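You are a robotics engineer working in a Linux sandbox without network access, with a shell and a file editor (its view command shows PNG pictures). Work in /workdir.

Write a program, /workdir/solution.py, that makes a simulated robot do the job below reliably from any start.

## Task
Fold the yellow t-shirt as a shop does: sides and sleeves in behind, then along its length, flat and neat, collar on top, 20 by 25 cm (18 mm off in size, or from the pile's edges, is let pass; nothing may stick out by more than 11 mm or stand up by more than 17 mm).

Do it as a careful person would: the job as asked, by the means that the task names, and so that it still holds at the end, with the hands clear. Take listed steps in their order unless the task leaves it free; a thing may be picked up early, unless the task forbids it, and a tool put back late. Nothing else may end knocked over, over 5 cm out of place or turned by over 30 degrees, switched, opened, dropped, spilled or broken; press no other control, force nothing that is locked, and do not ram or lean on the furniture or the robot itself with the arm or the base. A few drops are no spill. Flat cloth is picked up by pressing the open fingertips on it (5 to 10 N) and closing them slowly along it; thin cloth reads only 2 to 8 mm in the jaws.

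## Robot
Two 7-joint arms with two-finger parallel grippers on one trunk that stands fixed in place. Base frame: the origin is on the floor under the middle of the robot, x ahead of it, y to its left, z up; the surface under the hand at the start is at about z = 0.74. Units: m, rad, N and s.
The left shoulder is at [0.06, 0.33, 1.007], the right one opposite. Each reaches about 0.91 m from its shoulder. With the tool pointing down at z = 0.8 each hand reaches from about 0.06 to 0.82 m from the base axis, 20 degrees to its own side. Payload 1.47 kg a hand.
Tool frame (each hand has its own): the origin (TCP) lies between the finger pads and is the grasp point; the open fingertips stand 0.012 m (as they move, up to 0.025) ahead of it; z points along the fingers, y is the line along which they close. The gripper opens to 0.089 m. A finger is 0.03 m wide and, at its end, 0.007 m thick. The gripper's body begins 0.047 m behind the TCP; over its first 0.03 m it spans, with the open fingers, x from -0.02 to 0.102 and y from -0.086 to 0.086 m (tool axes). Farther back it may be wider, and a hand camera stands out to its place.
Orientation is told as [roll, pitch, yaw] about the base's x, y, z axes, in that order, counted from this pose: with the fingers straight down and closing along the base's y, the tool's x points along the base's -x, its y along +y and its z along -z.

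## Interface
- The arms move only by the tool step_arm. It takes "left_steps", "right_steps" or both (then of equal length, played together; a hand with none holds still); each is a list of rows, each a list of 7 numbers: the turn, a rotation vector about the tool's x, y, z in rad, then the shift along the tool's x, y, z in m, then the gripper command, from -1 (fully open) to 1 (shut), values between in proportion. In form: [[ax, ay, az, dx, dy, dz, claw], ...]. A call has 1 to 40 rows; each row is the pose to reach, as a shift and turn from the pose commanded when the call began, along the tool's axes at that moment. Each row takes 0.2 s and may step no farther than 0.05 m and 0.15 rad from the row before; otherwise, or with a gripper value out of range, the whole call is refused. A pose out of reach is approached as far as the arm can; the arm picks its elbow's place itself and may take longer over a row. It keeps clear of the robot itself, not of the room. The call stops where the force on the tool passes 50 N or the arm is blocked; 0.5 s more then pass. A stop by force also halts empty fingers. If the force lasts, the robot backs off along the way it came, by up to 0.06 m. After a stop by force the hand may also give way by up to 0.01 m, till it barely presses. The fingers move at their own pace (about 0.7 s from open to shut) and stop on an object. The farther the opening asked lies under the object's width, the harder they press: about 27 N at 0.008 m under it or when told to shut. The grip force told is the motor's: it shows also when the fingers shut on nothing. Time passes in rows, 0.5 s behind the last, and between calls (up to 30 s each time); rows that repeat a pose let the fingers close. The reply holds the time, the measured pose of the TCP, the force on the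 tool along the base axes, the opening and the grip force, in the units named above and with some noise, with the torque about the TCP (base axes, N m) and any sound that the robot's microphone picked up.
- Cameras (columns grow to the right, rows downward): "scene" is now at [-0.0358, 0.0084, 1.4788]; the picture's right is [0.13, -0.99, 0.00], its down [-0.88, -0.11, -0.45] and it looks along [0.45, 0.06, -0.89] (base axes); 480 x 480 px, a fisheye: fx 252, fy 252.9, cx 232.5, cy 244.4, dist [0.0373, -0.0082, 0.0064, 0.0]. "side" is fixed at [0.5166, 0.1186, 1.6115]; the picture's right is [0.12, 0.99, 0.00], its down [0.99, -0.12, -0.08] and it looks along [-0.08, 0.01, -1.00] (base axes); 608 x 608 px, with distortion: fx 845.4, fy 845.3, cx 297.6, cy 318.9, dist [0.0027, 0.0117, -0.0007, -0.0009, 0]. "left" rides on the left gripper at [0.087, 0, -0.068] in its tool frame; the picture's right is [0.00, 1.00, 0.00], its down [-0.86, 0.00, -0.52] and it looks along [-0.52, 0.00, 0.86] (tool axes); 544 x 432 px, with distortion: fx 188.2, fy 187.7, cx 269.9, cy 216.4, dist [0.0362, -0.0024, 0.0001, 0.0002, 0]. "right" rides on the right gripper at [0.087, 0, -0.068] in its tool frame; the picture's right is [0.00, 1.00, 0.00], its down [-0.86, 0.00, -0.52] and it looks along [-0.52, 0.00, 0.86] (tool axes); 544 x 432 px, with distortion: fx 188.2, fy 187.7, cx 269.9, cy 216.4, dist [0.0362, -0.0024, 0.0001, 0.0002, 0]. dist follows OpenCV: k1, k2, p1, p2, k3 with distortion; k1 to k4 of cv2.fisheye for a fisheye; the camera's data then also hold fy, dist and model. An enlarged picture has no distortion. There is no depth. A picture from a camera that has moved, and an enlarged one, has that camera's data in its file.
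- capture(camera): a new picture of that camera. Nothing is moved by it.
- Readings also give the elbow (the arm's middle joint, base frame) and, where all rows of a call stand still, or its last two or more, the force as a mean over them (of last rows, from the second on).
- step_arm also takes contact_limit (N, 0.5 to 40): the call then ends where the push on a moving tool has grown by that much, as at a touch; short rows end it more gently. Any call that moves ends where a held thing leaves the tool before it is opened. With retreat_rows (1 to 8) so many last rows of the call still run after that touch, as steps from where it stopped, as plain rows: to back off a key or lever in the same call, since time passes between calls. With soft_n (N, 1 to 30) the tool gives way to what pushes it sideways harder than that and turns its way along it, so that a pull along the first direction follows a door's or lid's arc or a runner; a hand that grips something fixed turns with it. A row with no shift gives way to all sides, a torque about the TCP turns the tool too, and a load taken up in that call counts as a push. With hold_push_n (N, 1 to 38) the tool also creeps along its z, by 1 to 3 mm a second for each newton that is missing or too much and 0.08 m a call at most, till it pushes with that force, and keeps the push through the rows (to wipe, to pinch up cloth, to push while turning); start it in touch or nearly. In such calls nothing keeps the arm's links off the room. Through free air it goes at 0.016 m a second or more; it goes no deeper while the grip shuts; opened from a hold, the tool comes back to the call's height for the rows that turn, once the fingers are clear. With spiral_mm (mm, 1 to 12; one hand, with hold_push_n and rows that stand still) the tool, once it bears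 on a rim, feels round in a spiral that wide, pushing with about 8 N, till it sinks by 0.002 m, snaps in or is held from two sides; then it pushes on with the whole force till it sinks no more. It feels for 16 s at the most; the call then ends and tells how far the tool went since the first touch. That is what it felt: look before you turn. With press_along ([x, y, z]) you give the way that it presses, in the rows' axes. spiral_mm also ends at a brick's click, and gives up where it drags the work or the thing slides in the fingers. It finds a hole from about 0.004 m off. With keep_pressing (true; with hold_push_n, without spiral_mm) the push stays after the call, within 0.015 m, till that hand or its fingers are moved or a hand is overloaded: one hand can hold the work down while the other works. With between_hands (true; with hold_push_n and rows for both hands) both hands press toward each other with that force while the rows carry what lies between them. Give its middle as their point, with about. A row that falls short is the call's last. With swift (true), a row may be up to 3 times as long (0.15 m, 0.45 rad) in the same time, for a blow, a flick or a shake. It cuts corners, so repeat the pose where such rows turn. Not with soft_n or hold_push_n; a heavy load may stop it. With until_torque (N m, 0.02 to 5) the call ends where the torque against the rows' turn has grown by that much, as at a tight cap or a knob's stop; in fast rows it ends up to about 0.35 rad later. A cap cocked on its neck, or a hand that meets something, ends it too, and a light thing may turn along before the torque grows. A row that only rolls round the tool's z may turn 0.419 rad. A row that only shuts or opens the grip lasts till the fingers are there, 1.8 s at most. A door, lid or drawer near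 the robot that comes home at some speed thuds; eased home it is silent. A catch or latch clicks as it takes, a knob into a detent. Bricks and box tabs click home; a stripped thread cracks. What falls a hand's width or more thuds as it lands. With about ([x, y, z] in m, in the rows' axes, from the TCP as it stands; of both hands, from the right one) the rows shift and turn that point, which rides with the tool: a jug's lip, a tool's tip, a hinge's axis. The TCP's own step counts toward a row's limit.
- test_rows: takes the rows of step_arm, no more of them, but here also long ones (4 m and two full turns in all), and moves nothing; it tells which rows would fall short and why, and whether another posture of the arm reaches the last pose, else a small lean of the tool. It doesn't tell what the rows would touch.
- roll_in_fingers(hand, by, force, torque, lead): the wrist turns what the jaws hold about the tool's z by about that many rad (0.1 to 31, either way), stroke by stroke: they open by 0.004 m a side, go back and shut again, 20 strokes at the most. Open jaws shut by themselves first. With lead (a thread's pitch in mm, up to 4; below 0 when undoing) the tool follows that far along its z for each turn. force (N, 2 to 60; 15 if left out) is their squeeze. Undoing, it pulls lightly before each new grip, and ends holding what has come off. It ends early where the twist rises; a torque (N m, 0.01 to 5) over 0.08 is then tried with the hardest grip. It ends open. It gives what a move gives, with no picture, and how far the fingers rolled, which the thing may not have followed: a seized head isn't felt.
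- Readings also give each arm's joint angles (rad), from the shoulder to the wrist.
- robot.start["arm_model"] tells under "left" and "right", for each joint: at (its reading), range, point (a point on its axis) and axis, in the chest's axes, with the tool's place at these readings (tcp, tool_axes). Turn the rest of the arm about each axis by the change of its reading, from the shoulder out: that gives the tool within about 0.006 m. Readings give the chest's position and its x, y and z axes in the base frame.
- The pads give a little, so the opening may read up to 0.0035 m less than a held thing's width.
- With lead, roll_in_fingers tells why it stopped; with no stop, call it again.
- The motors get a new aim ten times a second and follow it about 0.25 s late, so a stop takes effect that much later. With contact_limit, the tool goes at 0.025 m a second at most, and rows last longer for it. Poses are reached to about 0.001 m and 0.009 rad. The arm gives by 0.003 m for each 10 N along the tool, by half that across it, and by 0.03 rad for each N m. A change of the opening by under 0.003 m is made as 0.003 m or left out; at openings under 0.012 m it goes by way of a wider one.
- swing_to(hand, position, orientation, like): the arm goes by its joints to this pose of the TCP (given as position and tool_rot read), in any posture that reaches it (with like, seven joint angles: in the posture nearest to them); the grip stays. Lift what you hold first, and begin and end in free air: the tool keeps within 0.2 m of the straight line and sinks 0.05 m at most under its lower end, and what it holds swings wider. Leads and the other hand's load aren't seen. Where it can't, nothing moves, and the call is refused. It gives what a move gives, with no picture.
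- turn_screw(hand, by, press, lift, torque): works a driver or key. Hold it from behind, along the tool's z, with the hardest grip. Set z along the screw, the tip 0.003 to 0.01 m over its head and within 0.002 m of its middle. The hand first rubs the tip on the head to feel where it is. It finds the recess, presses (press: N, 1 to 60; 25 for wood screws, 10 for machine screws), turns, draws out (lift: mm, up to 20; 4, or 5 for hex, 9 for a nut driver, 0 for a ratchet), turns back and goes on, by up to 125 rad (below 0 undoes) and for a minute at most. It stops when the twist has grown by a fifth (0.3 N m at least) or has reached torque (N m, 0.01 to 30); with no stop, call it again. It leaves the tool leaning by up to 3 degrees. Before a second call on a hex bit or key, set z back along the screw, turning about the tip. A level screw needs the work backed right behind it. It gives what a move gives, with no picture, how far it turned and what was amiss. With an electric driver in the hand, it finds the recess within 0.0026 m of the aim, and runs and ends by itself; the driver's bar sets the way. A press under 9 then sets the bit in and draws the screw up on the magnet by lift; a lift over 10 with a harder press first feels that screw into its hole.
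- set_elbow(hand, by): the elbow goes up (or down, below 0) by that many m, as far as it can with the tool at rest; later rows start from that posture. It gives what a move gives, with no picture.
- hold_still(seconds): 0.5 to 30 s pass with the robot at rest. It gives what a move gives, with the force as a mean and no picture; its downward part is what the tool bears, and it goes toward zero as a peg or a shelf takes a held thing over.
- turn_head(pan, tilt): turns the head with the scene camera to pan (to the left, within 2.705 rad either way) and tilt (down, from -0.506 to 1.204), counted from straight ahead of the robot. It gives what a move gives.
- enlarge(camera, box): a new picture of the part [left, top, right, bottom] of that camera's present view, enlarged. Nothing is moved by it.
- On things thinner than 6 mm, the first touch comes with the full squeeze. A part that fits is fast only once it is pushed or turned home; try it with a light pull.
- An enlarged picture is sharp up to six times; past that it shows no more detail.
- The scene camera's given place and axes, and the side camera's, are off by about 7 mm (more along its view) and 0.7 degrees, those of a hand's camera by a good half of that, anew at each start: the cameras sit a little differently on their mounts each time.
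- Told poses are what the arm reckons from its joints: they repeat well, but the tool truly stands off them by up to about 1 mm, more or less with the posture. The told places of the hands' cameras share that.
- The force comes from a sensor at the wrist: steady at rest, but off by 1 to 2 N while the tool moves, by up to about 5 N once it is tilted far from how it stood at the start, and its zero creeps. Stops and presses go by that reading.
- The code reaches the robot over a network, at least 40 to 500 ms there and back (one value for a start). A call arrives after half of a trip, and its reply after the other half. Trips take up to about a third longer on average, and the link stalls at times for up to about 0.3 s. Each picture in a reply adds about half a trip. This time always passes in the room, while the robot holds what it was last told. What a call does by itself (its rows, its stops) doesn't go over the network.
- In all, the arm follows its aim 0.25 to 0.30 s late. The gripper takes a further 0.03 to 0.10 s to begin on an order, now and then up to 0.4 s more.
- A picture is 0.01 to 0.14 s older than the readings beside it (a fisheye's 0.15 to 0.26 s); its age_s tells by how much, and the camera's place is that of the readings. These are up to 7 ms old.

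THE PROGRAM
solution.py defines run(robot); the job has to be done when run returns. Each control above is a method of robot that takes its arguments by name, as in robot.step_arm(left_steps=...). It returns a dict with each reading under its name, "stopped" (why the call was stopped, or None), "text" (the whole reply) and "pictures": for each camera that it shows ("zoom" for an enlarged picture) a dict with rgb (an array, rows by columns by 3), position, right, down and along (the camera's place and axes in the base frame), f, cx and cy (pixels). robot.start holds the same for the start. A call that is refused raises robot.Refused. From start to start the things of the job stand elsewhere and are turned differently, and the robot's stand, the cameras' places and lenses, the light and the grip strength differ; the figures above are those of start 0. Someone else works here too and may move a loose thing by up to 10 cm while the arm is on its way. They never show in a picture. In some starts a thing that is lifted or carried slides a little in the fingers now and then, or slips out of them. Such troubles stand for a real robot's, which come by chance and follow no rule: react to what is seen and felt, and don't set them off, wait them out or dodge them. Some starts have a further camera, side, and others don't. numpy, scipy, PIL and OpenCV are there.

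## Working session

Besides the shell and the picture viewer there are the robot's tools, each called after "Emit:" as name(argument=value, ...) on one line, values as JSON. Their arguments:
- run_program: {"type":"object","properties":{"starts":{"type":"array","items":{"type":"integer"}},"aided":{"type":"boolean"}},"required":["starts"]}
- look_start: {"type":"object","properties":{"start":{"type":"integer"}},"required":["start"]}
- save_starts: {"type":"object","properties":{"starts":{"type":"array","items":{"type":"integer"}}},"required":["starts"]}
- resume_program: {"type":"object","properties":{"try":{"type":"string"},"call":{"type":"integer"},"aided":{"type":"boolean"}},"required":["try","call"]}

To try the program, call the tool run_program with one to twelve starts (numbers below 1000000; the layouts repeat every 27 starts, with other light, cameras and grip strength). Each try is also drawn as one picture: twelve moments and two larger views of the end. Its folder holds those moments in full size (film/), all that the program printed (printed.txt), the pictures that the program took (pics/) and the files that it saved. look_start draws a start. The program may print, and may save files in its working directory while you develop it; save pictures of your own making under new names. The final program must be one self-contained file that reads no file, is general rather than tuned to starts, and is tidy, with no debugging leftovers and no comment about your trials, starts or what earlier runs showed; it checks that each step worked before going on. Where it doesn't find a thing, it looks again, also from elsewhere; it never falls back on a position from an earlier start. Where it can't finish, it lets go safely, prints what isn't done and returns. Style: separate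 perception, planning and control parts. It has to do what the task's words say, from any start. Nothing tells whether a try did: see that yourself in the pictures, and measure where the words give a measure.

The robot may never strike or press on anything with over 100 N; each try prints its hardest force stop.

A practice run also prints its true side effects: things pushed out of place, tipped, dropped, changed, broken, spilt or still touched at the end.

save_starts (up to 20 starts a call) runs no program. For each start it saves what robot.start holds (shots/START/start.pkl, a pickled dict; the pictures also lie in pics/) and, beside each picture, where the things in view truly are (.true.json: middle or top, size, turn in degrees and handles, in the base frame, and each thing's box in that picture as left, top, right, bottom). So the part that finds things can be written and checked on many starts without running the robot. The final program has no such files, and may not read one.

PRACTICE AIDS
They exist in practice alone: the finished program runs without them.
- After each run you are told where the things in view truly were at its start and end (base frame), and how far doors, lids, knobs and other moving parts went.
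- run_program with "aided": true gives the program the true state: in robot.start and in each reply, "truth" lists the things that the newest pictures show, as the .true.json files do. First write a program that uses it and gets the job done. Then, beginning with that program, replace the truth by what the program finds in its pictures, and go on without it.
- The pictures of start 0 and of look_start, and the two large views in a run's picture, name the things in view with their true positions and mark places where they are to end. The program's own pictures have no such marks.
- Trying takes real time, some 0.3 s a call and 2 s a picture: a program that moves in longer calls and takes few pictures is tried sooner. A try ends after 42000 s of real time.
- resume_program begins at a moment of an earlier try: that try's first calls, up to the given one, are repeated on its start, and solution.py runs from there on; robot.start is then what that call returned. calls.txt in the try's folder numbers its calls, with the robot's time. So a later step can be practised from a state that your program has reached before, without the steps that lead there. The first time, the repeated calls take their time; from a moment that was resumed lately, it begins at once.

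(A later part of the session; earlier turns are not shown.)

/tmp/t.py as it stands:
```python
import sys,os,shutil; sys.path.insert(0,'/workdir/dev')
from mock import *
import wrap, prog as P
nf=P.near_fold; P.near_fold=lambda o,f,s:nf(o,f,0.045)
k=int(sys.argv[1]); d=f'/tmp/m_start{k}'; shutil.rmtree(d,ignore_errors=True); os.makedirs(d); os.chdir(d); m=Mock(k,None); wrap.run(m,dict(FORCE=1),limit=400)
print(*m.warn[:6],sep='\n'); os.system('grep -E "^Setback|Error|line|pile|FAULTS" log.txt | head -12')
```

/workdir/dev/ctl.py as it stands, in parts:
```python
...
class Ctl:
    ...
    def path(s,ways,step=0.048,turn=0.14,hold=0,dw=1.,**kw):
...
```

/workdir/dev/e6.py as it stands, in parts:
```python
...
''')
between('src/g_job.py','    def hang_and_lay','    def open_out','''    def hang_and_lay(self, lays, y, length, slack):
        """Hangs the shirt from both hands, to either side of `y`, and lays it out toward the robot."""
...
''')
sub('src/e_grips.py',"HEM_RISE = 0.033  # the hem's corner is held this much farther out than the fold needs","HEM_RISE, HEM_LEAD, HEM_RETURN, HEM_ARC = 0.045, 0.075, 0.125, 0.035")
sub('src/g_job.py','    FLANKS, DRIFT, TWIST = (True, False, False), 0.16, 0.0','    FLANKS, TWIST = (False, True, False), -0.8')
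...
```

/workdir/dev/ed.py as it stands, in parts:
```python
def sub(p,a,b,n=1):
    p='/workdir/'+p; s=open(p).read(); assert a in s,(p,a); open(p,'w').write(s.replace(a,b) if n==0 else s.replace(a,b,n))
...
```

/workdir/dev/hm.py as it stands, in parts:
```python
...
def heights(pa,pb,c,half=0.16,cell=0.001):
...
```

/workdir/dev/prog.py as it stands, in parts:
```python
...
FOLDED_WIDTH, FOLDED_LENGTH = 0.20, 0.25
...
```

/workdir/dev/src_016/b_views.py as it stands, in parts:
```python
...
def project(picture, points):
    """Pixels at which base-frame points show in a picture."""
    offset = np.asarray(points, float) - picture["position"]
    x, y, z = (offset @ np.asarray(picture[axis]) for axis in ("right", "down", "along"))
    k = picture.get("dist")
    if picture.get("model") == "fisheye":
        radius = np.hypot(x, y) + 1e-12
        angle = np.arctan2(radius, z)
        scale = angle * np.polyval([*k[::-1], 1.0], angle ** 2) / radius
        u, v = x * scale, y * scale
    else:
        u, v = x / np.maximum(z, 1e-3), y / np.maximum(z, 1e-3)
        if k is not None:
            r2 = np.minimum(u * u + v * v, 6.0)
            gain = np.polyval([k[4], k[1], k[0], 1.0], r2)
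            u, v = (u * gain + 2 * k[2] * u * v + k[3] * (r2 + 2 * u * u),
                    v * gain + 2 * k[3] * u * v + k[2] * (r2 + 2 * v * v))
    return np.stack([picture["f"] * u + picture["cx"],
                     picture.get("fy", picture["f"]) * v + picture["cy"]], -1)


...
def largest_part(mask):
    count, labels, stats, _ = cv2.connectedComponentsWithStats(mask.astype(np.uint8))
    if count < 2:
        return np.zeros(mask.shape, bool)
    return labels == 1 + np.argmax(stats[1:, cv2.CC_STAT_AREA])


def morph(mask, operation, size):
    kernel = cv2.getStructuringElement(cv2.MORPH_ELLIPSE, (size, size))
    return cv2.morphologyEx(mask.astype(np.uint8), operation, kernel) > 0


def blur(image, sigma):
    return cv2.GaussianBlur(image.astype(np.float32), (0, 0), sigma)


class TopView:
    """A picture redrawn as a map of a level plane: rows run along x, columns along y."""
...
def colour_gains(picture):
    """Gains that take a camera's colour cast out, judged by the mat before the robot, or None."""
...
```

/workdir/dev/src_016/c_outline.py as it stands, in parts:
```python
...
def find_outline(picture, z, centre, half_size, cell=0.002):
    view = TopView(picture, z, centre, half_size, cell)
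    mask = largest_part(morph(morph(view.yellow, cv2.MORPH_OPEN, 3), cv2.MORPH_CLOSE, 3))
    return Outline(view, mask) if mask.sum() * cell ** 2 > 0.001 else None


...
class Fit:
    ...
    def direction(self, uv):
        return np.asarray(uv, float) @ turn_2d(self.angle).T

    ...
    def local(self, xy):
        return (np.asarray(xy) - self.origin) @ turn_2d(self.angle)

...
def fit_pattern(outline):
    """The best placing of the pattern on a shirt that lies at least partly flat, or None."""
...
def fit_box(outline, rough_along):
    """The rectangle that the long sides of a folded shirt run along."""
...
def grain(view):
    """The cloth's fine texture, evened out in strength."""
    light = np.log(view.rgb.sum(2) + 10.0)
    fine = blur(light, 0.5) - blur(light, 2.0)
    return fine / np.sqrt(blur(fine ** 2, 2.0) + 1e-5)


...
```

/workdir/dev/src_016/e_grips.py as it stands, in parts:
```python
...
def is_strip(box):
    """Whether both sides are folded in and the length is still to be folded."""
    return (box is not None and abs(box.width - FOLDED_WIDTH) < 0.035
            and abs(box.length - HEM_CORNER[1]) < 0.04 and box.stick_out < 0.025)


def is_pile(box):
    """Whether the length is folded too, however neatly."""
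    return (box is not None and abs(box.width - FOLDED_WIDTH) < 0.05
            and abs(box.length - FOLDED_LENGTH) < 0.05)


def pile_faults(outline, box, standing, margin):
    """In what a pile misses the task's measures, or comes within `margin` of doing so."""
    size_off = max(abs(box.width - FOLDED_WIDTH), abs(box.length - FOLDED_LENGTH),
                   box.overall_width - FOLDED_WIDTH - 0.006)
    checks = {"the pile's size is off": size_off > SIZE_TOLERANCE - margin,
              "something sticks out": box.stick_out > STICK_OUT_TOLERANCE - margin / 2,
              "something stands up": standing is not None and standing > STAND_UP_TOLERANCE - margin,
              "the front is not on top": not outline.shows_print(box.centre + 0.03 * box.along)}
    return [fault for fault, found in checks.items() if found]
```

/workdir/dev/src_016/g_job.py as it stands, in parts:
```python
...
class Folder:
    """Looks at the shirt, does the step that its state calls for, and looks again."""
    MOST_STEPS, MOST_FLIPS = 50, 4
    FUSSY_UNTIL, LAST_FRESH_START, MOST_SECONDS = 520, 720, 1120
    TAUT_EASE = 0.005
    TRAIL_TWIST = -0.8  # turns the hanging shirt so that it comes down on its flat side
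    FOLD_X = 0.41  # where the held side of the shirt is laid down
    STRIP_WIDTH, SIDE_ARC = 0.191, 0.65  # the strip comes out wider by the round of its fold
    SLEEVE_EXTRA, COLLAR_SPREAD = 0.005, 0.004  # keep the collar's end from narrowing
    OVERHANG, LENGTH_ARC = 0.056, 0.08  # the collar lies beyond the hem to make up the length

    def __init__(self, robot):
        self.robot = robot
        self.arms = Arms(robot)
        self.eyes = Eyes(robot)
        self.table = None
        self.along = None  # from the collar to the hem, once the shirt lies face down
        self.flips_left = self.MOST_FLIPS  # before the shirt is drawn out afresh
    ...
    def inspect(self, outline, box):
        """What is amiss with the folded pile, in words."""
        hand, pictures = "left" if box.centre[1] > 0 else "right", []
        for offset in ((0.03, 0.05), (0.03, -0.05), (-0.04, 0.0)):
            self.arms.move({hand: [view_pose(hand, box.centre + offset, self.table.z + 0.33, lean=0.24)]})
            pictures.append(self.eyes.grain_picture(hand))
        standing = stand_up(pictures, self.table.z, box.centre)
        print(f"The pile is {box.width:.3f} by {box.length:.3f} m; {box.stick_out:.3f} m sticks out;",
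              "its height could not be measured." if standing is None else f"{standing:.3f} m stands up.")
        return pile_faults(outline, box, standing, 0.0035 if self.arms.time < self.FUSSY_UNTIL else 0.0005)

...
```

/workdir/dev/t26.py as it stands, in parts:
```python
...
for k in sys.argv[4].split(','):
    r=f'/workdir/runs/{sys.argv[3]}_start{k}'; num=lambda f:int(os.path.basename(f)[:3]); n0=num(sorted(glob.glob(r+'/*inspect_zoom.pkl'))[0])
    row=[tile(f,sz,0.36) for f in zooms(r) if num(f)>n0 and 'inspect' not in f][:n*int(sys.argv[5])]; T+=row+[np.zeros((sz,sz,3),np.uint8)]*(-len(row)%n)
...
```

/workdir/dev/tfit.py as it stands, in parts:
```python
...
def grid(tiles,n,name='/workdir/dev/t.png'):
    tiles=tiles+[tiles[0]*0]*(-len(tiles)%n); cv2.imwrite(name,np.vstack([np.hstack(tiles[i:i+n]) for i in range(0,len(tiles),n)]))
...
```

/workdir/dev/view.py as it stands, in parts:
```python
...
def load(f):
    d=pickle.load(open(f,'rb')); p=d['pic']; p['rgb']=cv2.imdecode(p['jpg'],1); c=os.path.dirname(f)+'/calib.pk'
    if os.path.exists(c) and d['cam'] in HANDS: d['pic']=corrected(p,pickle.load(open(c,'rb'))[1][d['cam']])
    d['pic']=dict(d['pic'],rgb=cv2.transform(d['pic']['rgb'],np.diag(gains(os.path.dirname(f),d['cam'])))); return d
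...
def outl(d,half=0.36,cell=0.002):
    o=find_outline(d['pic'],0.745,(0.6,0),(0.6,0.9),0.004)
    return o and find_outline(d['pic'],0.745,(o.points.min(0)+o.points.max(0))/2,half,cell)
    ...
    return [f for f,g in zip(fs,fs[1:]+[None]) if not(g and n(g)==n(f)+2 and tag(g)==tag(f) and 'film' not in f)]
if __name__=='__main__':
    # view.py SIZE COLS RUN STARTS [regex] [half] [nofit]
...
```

View /workdir/runs/016_start142/film.png

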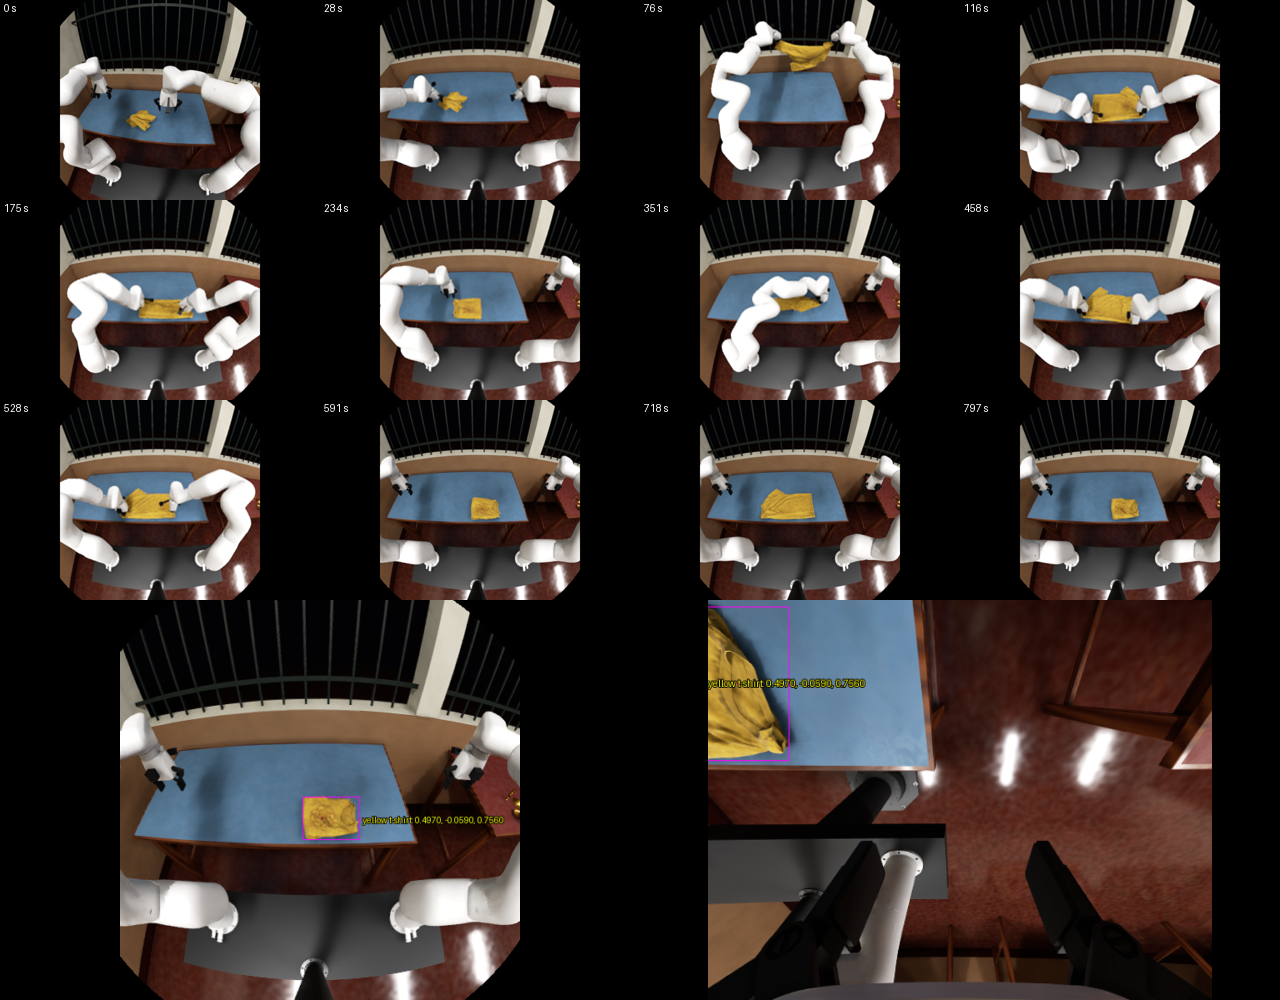

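```bash
cd /workdir/dev; cat ../runs/016_start141/pics/137_zoom.json | head -c 700; echo; cat > t29.py <<'EOF'
"""Final piles of unaided runs: true-to-scale top view by stereo, smallest rectangle, heights."""
from view import *
import json
from itertools import combinations
from scipy.ndimage import median_filter
def pic(f):
    j=json.load(open(f[:-3]+'json')); j=j.get('camera',j) if isinstance(j.get('camera'),dict) else j
    p={k:(np.array(v,float) if isinstance(v,list) else v) for k,v in j.items()}; p['rgb']=cv2.imread(f)[...,::-1].copy(); return p
T=[]; sz=int(sys.argv[1]); cell=0.001
for r in sorted(glob.glob(f'/workdir/runs/{sys.argv[3]}_start*')):
    P_=[pic(f) for f in sorted(glob.glob(r+'/pics/*_zoom.png'))[-3:]]
    o=find_outline(P_[2],0.76,P_[2]['position'][:2]+[0.04,0],0.2); c=o.centre; L=np.arange(-0.009,0.07,0.001); S=[]; Y=[]; R=[]
    for l in L:
        V=[TopView(p,0.74+l,c,0.165,cell) for p in P_]; g=[grain(v) for v in V]
        S.append(np.min([blur(a*b,5)/np.sqrt(blur(a*a,5)*blur(b*b,5)+1e-12) for a,b in combinations(g,2)],0)); Y.append(np.all([v.yellow for v in V],0)); R.append(V[2].rgb)
    S=np.array(S); Y=np.array(Y); k=median_filter(S.argmax(0),7); ok=largest_part(morph(np.take_along_axis(Y,k[None],0)[0]&(S.max(0)>0.3),cv2.MORPH_OPEN,3)); H=L[k]; h=H[ok]*1e3; med=np.median(h)
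    hull=largest_part(morph(morph(Y[np.searchsorted(L,med/1e3-0.009)],cv2.MORPH_OPEN,3),cv2.MORPH_CLOSE,5)); (_,_),(a,b),_=cv2.minAreaRect(np.argwhere(hull).astype(np.float32))
    print(r[-8:],'enclosing rectangle %.0f x %.0f mm'%(min(a,b),max(a,b)),'| top: median %.0f, 99.9%% +%.0f, max +%.0f'%(med,np.percentile(h,99.9)-med,h.max()-med))
    rgb=R[np.searchsorted(L,med/1e3-0.004)]; rgb=cv2.convertScaleAbs(rgb,alpha=205/np.percentile(rgb[...,0],90))
    for im in (rgb[...,::-1],cv2.applyColorMap(np.clip((H-med/1e3+0.025)*5000,0,255).astype(np.uint8),cv2.COLORMAP_TURBO)*ok[...,None]):
        im=cv2.resize(np.ascontiguousarray(im[::-1,::-1]),(sz,sz)); cv2.putText(im,r[-8:],(3,14),0,0.5,(0,255,0),1); T.append(im)
grid(T,int(sys.argv[2]))
EOF
python t29.py 330 6 016
```

```text
{"position": [0.4668, 0.0834, 1.0693], "right": [0.0005, -1.0, 0.0043], "down": [-0.9554, 0.0008, 0.2953], "along": [-0.2953, -0.0043, -0.9554], "f": 341.0, "cx": 271.8, "cy": 320.0, "age_s": 0.039}
start141 enclosing rectangle 209 x 254 mm | top: median 25, 99.9% +12, max +12
start142 enclosing rectangle 204 x 232 mm | top: median 37, 99.9% +15, max +15
start143 enclosing rectangle 206 x 260 mm | top: median 26, 99.9% +13, max +13
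start144 enclosing rectangle 200 x 261 mm | top: median 19, 99.9% +11, max +11
start145 enclosing rectangle 194 x 247 mm | top: median 29, 99.9% +13, max +14
start146 enclosing rectangle 217 x 245 mm | top: median 32, 99.9% +16, max +16
start147 enclosing rectangle 203 x 242 mm | top: median 28, 99.9% +13, max +21
start148 enclosing rectangle 200 x 256 mm | top: median 24, 99.9% +14, max +14
start149 enclosing rectangle 206 x 242 mm | top: median 33, 99.9% +15, max +15
start150 enclosing rectangle 206 x 235 mm | top: median 20, 99.9% +12, max +12
start151 enclosing rectangle 202 x 246 mm | top: median 19, 99.9% +13, max +13
start152 enclosing rectangle 202 x 246 mm | top: median 30, 99.9% +14, max +14
```

View /workdir/dev/t.png

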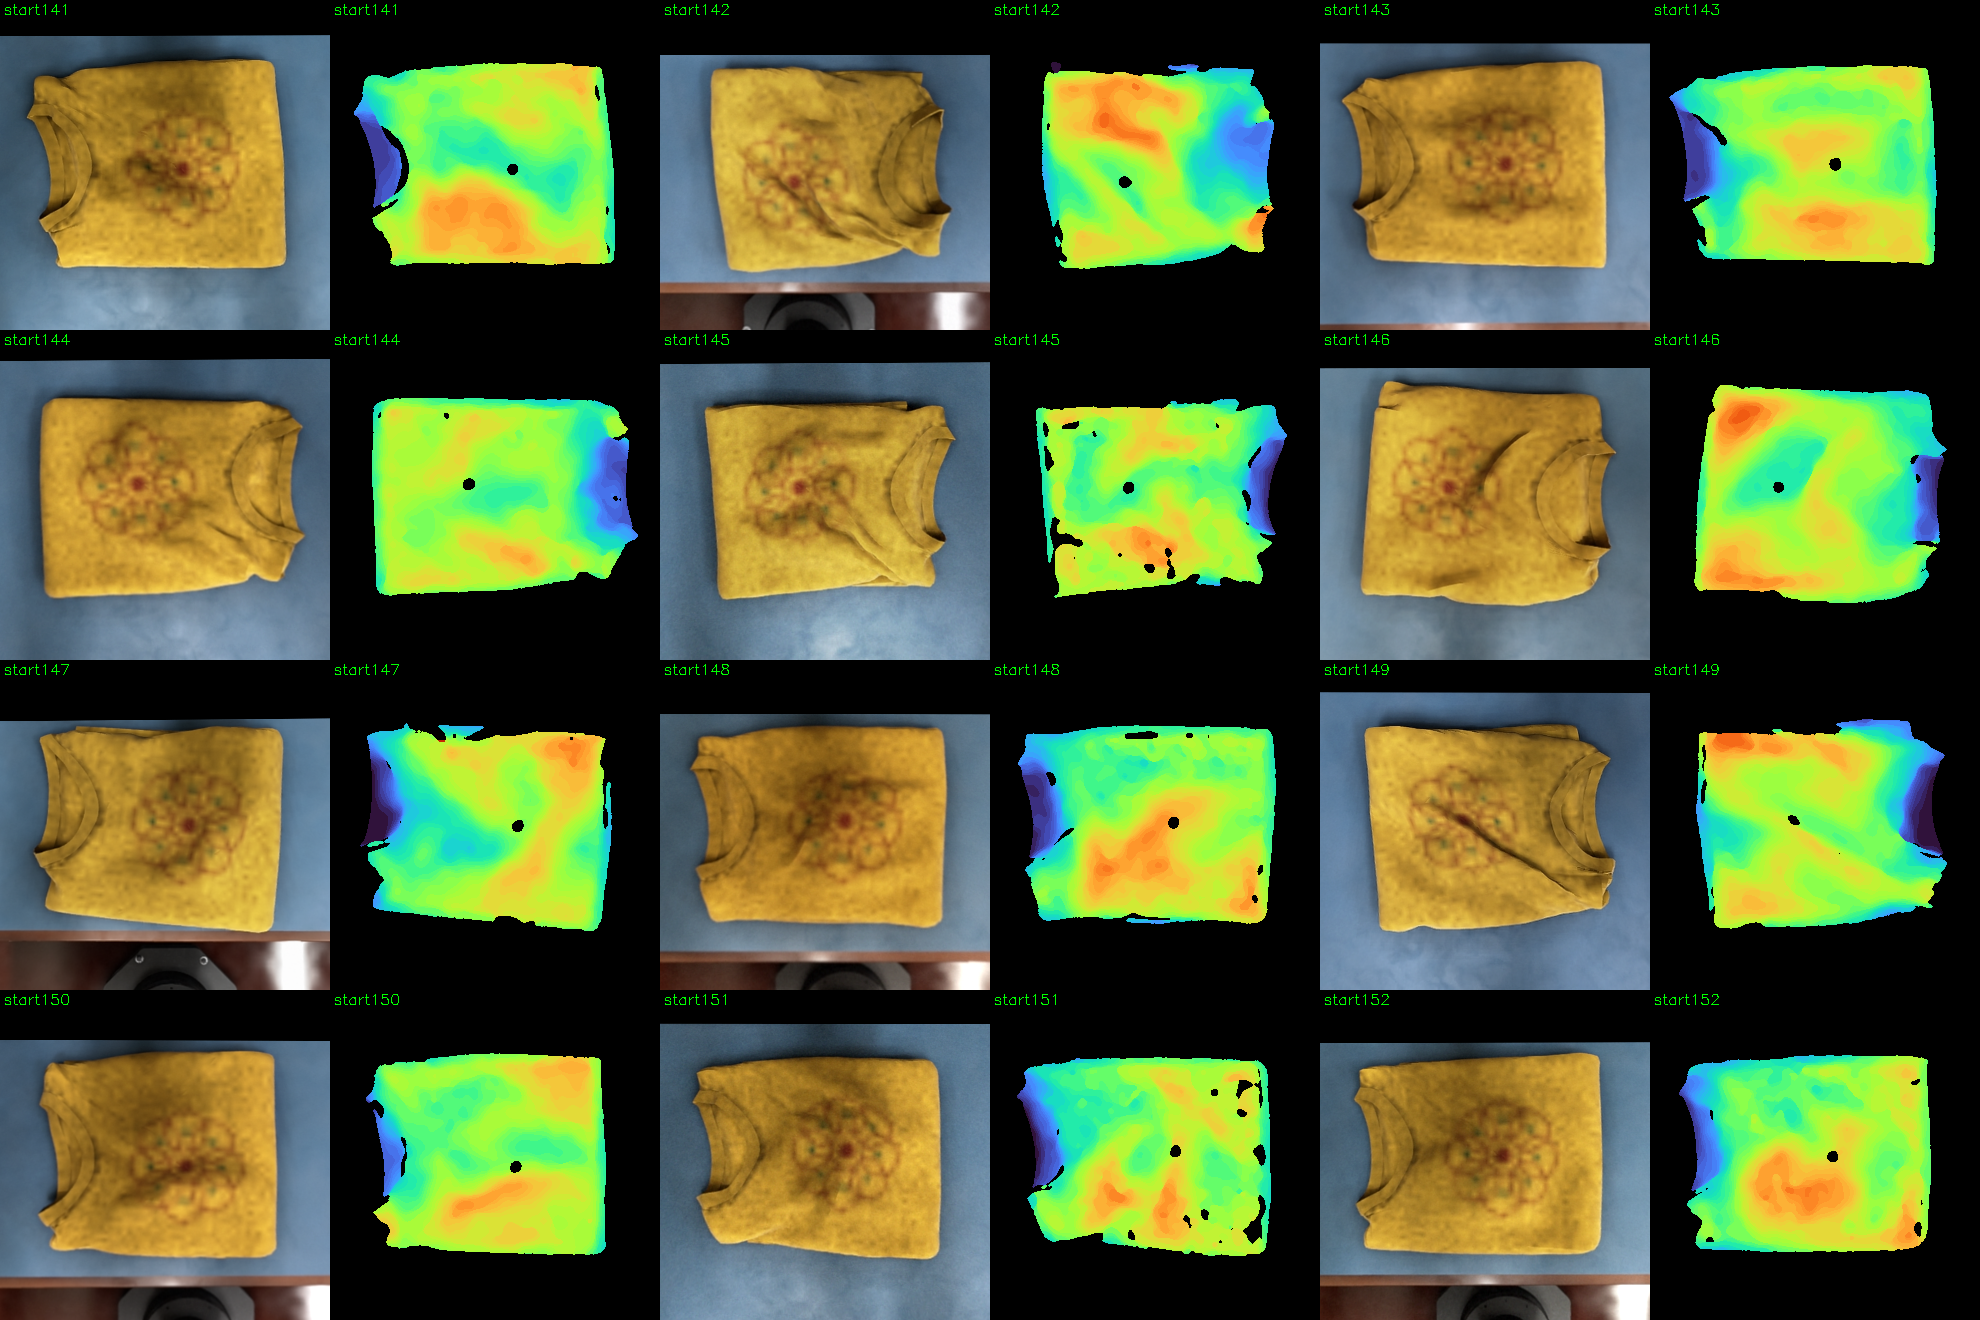

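```bash
cd /workdir/dev; cat > t30.py <<'EOF'
from view import *
import json
def pic(f):
    p={k:(np.array(v,float) if isinstance(v,list) else v) for k,v in json.load(open(f[:-3]+'json')).items()}; p['rgb']=cv2.imread(f)[...,::-1].copy(); return p
def surveys(r):
    P_=[(f,pic(f)) for f in sorted(glob.glob(r+'/pics/*_zoom.png'))]; g=colour_gains(pic(sorted(glob.glob(r+'/pics/*_left.png'))[0])); out=[]
    for f,p in P_:
        if p['position'][2]<1.12: continue
        g=colour_gains(p); p['rgb']=cv2.transform(p['rgb'],np.diag(g if g is not None else np.ones(3))); n=int(os.path.basename(f)[:3])
        if out and out[-1][0]==n-2: out.pop()
        out.append((n,p))
    return out
if __name__=='__main__':
    T=[]; sz=int(sys.argv[1]); n=int(sys.argv[2])
    for k in sys.argv[4].split(','):
        row=[]
        for m,p in surveys(f'/workdir/runs/{sys.argv[3]}_start{k}')[int(sys.argv[5]):]:
            o=outl({'pic':p},0.34,0.002); ft=fit_pattern(o); im=np.ascontiguousarray(cv2.resize(o.view.rgb[::-1,::-1,::-1],(sz,sz),interpolation=cv2.INTER_AREA)); cv2.putText(im,f'{k}/{m} m{ft.matched.mean():.2f}' if ft else k,(3,12),0,0.42,(0,255,0),1); row.append(im)
        T+=row+[np.zeros((sz,sz,3),np.uint8)]*(-len(row)%n)
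    grid(T,n)
EOF
python t30.py 180 11 016 146,147,142,144,149 5
```

```text
(no output)
```

View /workdir/dev/t.png

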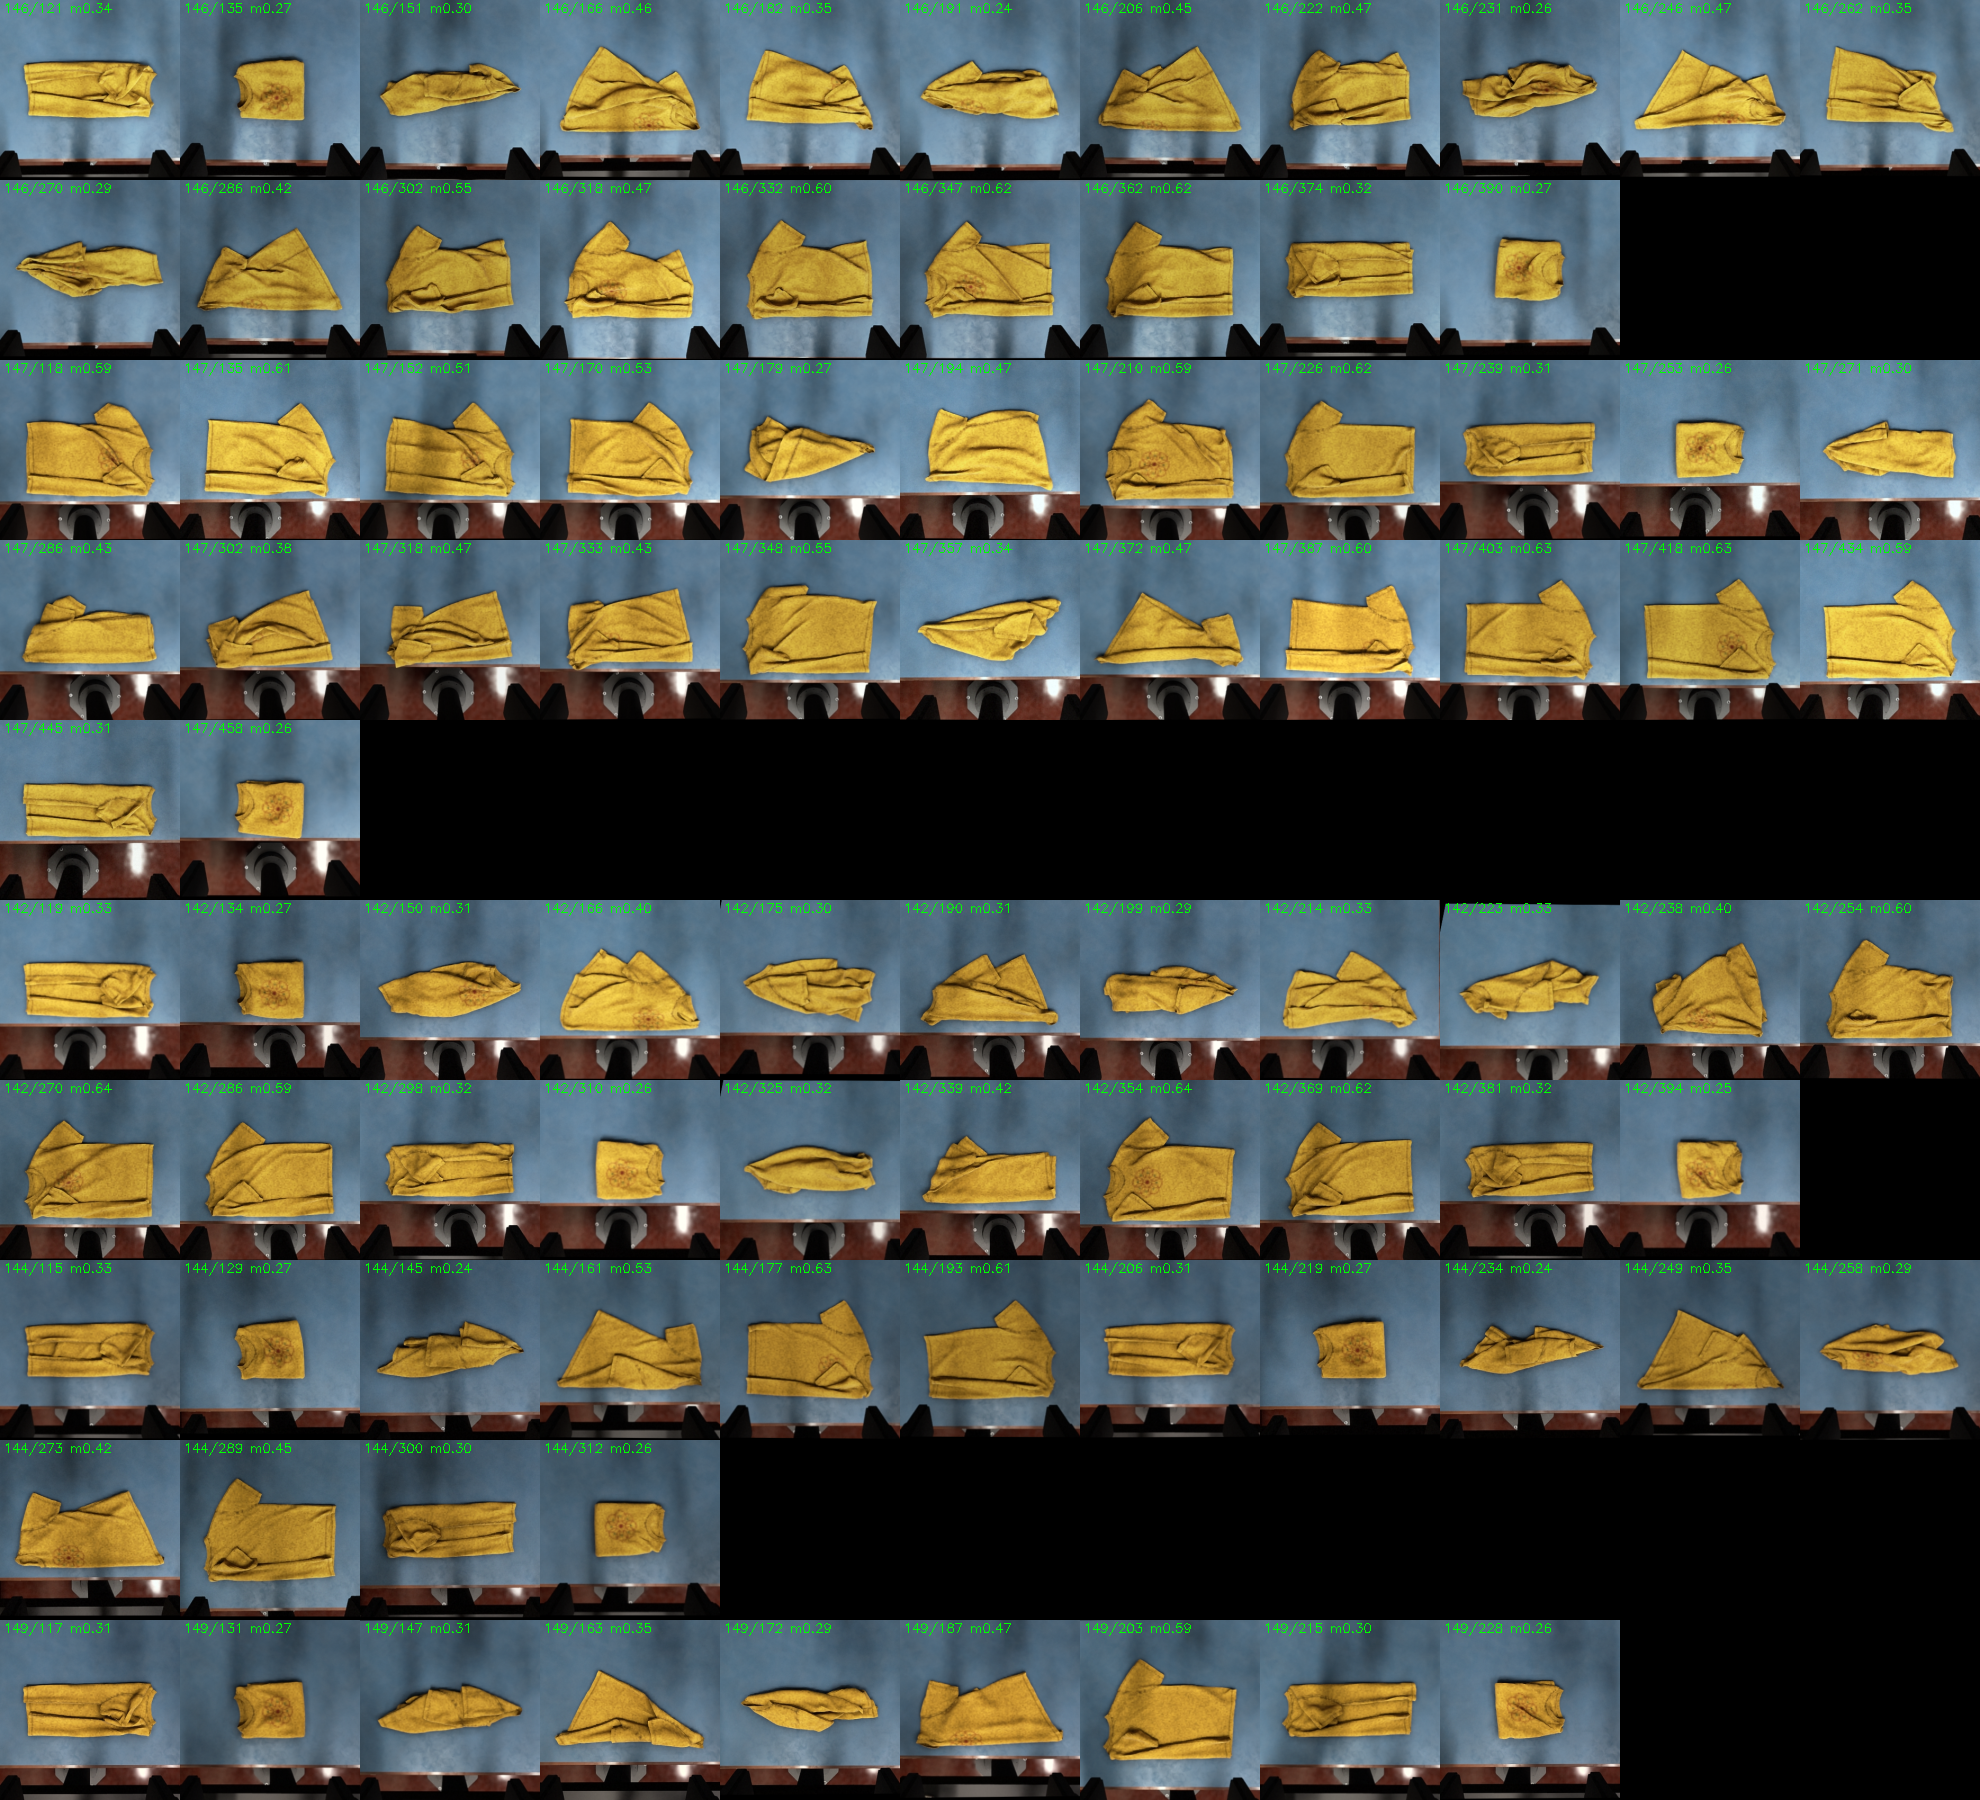

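```bash
cd /workdir/dev; cat > t31.py <<'EOF'
from t30 import *
def collar_off(o,b):
    """middle between the collar's tips, across the box"""
    loc=np.column_stack([(o.points-b.centre)@-b.along-b.length/2,(o.points-b.centre)@b.across]); e=loc[loc[:,0]>-0.05]; e=e[np.abs(e[:,1])<0.1]
    us=np.arange(-0.1,0.1,0.002); prof=np.array([e[np.abs(e[:,1]-u)<0.003,0].max(initial=-0.05) for u in us]); best=[]
    for c in np.arange(-0.04,0.041,0.001):
        m=np.abs(us-c)<0.058; d=prof[m]+np.interp(np.abs(us[m]-c),[0,0.025,0.053,0.063],[0.017,0.014,0,0.012]); A=np.vander(us[m],2); best.append((np.abs(d-A@np.linalg.lstsq(A,d,rcond=None)[0]).mean(),c))
    return min(best)
if __name__=='__main__':
  for r in sorted(glob.glob(f'/workdir/runs/{sys.argv[1]}_start*')):
    S=surveys(r); O=[outl({'pic':p},0.36,0.002) for n,p in S]
    for i in range(2,len(S)):
        ft=fit_pattern(O[i-2]); al=ft.direction((0,1)); s=fit_box(O[i-1],al); b=fit_box(O[i],-al)
        if not(is_strip(s) and is_pile(b)): continue
        o=O[i-2]; local=ft.local(o.points)*[-ft.far_side,1]; bd=local[o.sure&(local[:,0]>0)&(local[:,1]>0.07)&(local[:,1]<0.42)]; line=np.polyfit(bd[:,1],bd[:,0],1)
        print(r[-3:],S[i][0],'first fold u',np.polyval(line,[0.07,0.42]).round(3),'strip w %.3f collar %+.3f'%(s.width,collar_off(O[i-1],s)[1]),'| pile %.3f x %.3f collar %+.3f (misfit %.4f)'%(b.width,b.length,*collar_off(O[i],b)[::-1]))
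EOF
python t31.py 016
```

```text
141 131 first fold u [0.101 0.101] strip w 0.192 collar +0.008 | pile 0.207 x 0.258 collar +0.000 (misfit 0.0013)
142 134 first fold u [0.102 0.109] strip w 0.196 collar +0.010 | pile 0.206 x 0.257 collar -0.006 (misfit 0.0028)
142 310 first fold u [0.098 0.1  ] strip w 0.189 collar +0.004 | pile 0.208 x 0.253 collar +0.010 (misfit 0.0020)
142 394 first fold u [0.088 0.106] strip w 0.188 collar -0.010 | pile 0.204 x 0.240 collar -0.008 (misfit 0.0024)
143 131 first fold u [0.107 0.102] strip w 0.189 collar +0.010 | pile 0.201 x 0.265 collar +0.020 (misfit 0.0025)
144 129 first fold u [0.096 0.093] strip w 0.192 collar +0.004 | pile 0.207 x 0.250 collar +0.002 (misfit 0.0013)
144 219 first fold u [0.107 0.081] strip w 0.189 collar +0.014 | pile 0.204 x 0.260 collar +0.006 (misfit 0.0017)
144 312 first fold u [0.173 0.167] strip w 0.192 collar +0.007 | pile 0.194 x 0.261 collar +0.004 (misfit 0.0023)
145 119 first fold u [0.099 0.096] strip w 0.185 collar +0.010 | pile 0.191 x 0.251 collar +0.000 (misfit 0.0009)
146 135 first fold u [0.098 0.099] strip w 0.200 collar -0.004 | pile 0.218 x 0.256 collar +0.006 (misfit 0.0019)
146 390 first fold u [0.091 0.091] strip w 0.198 collar -0.010 | pile 0.216 x 0.250 collar +0.002 (misfit 0.0025)
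147 253 first fold u [0.108 0.094] strip w 0.188 collar +0.008 | pile 0.200 x 0.254 collar +0.008 (misfit 0.0022)
147 458 first fold u [0.116 0.097] strip w 0.190 collar +0.020 | pile 0.198 x 0.251 collar +0.023 (misfit 0.0021)
148 130 first fold u [0.109 0.108] strip w 0.192 collar +0.008 | pile 0.200 x 0.258 collar +0.002 (misfit 0.0014)
149 131 first fold u [0.101 0.1  ] strip w 0.192 collar -0.002 | pile 0.204 x 0.257 collar +0.002 (misfit 0.0017)
149 228 first fold u [0.115 0.1  ] strip w 0.193 collar +0.004 | pile 0.204 x 0.251 collar +0.008 (misfit 0.0008)
150 135 first fold u [0.097 0.104] strip w 0.189 collar +0.006 | pile 0.204 x 0.235 collar -0.014 (misfit 0.0017)
151 131 first fold u [0.104 0.109] strip w 0.188 collar +0.009 | pile 0.194 x 0.251 collar -0.002 (misfit 0.0010)
152 134 first fold u [0.114 0.11 ] strip w 0.194 collar +0.006 | pile 0.201 x 0.252 collar +0.004 (misfit 0.0014)
```

```bash
cd /workdir; cp solution.py dev/solution_016.py; cat > /tmp/e7.py <<'EOF'
import sys; sys.path.insert(0,'/workdir/dev')
from ed import *
g='src/g_job.py'; e='src/e_grips.py'
sub(e,'''def pile_faults(''','''PARALLAX = 0.005  # by which a pile's raised ends look farther apart from above than they are


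def pile_faults(''')
sub(e,'''abs(box.length - FOLDED_LENGTH),
                   box.overall_width - FOLDED_WIDTH - 0.006)''','''abs(box.length - PARALLAX - FOLDED_LENGTH),
                   box.overall_width - PARALLAX - FOLDED_WIDTH)''')
sub(g,'OVERHANG, LENGTH_ARC = 0.056, 0.08','OVERHANG, LENGTH_ARC = 0.064, 0.08')
sub(g,'by {box.length:.3f} m;','by {box.length - PARALLAX:.3f} m;')
EOF
python /tmp/e7.py; python dev/build.py; diff dev/prog.py solution.py; cd dev; timeout 550 python /tmp/t.py 7 2>&1 | cut -c1-160 | grep -v "err\|gap"; cd ..; cp -r src dev/src_017; cp dev/prog.py solution.py; grep -n "open(\|import wrap\|truth" solution.py
```

```text
796,798d795
< PARALLAX = 0.005  # by which a pile's raised ends look farther apart from above than they are
< 
< 
801,802c798,799
<     size_off = max(abs(box.width - FOLDED_WIDTH), abs(box.length - PARALLAX - FOLDED_LENGTH),
<                    box.overall_width - PARALLAX - FOLDED_WIDTH)
---
>     size_off = max(abs(box.width - FOLDED_WIDTH), abs(box.length - FOLDED_LENGTH),
>                    box.overall_width - FOLDED_WIDTH - 0.006)
1000c997
<     OVERHANG, LENGTH_ARC = 0.064, 0.08  # the collar lies beyond the hem to make up the length
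---
>     OVERHANG, LENGTH_ARC = 0.056, 0.08  # the collar lies beyond the hem to make up the length
1253c1250
<         print(f"The pile is {box.width:.3f} by {box.length - PARALLAX:.3f} m; {box.stick_out:.3f} m sticks out;",
---
>         print(f"The pile is {box.width:.3f} by {box.length:.3f} m; {box.stick_out:.3f} m sticks out;",
The pile is 0.217 by 0.234 m; 0.029 m sticks out; 0.019 m stands up.
FAULTS ["the pile's size is off", 'something sticks out', 'something stands up']
Folding afresh: the pile's size is off, something sticks out, something stands up.
open_out@41 first@92 second_side@122 length@151 inspect@180(is,sticks,stands) open_out@186 open_out@233 flip@284 first@314 second_side@344 length@374 LIMIT end 
```

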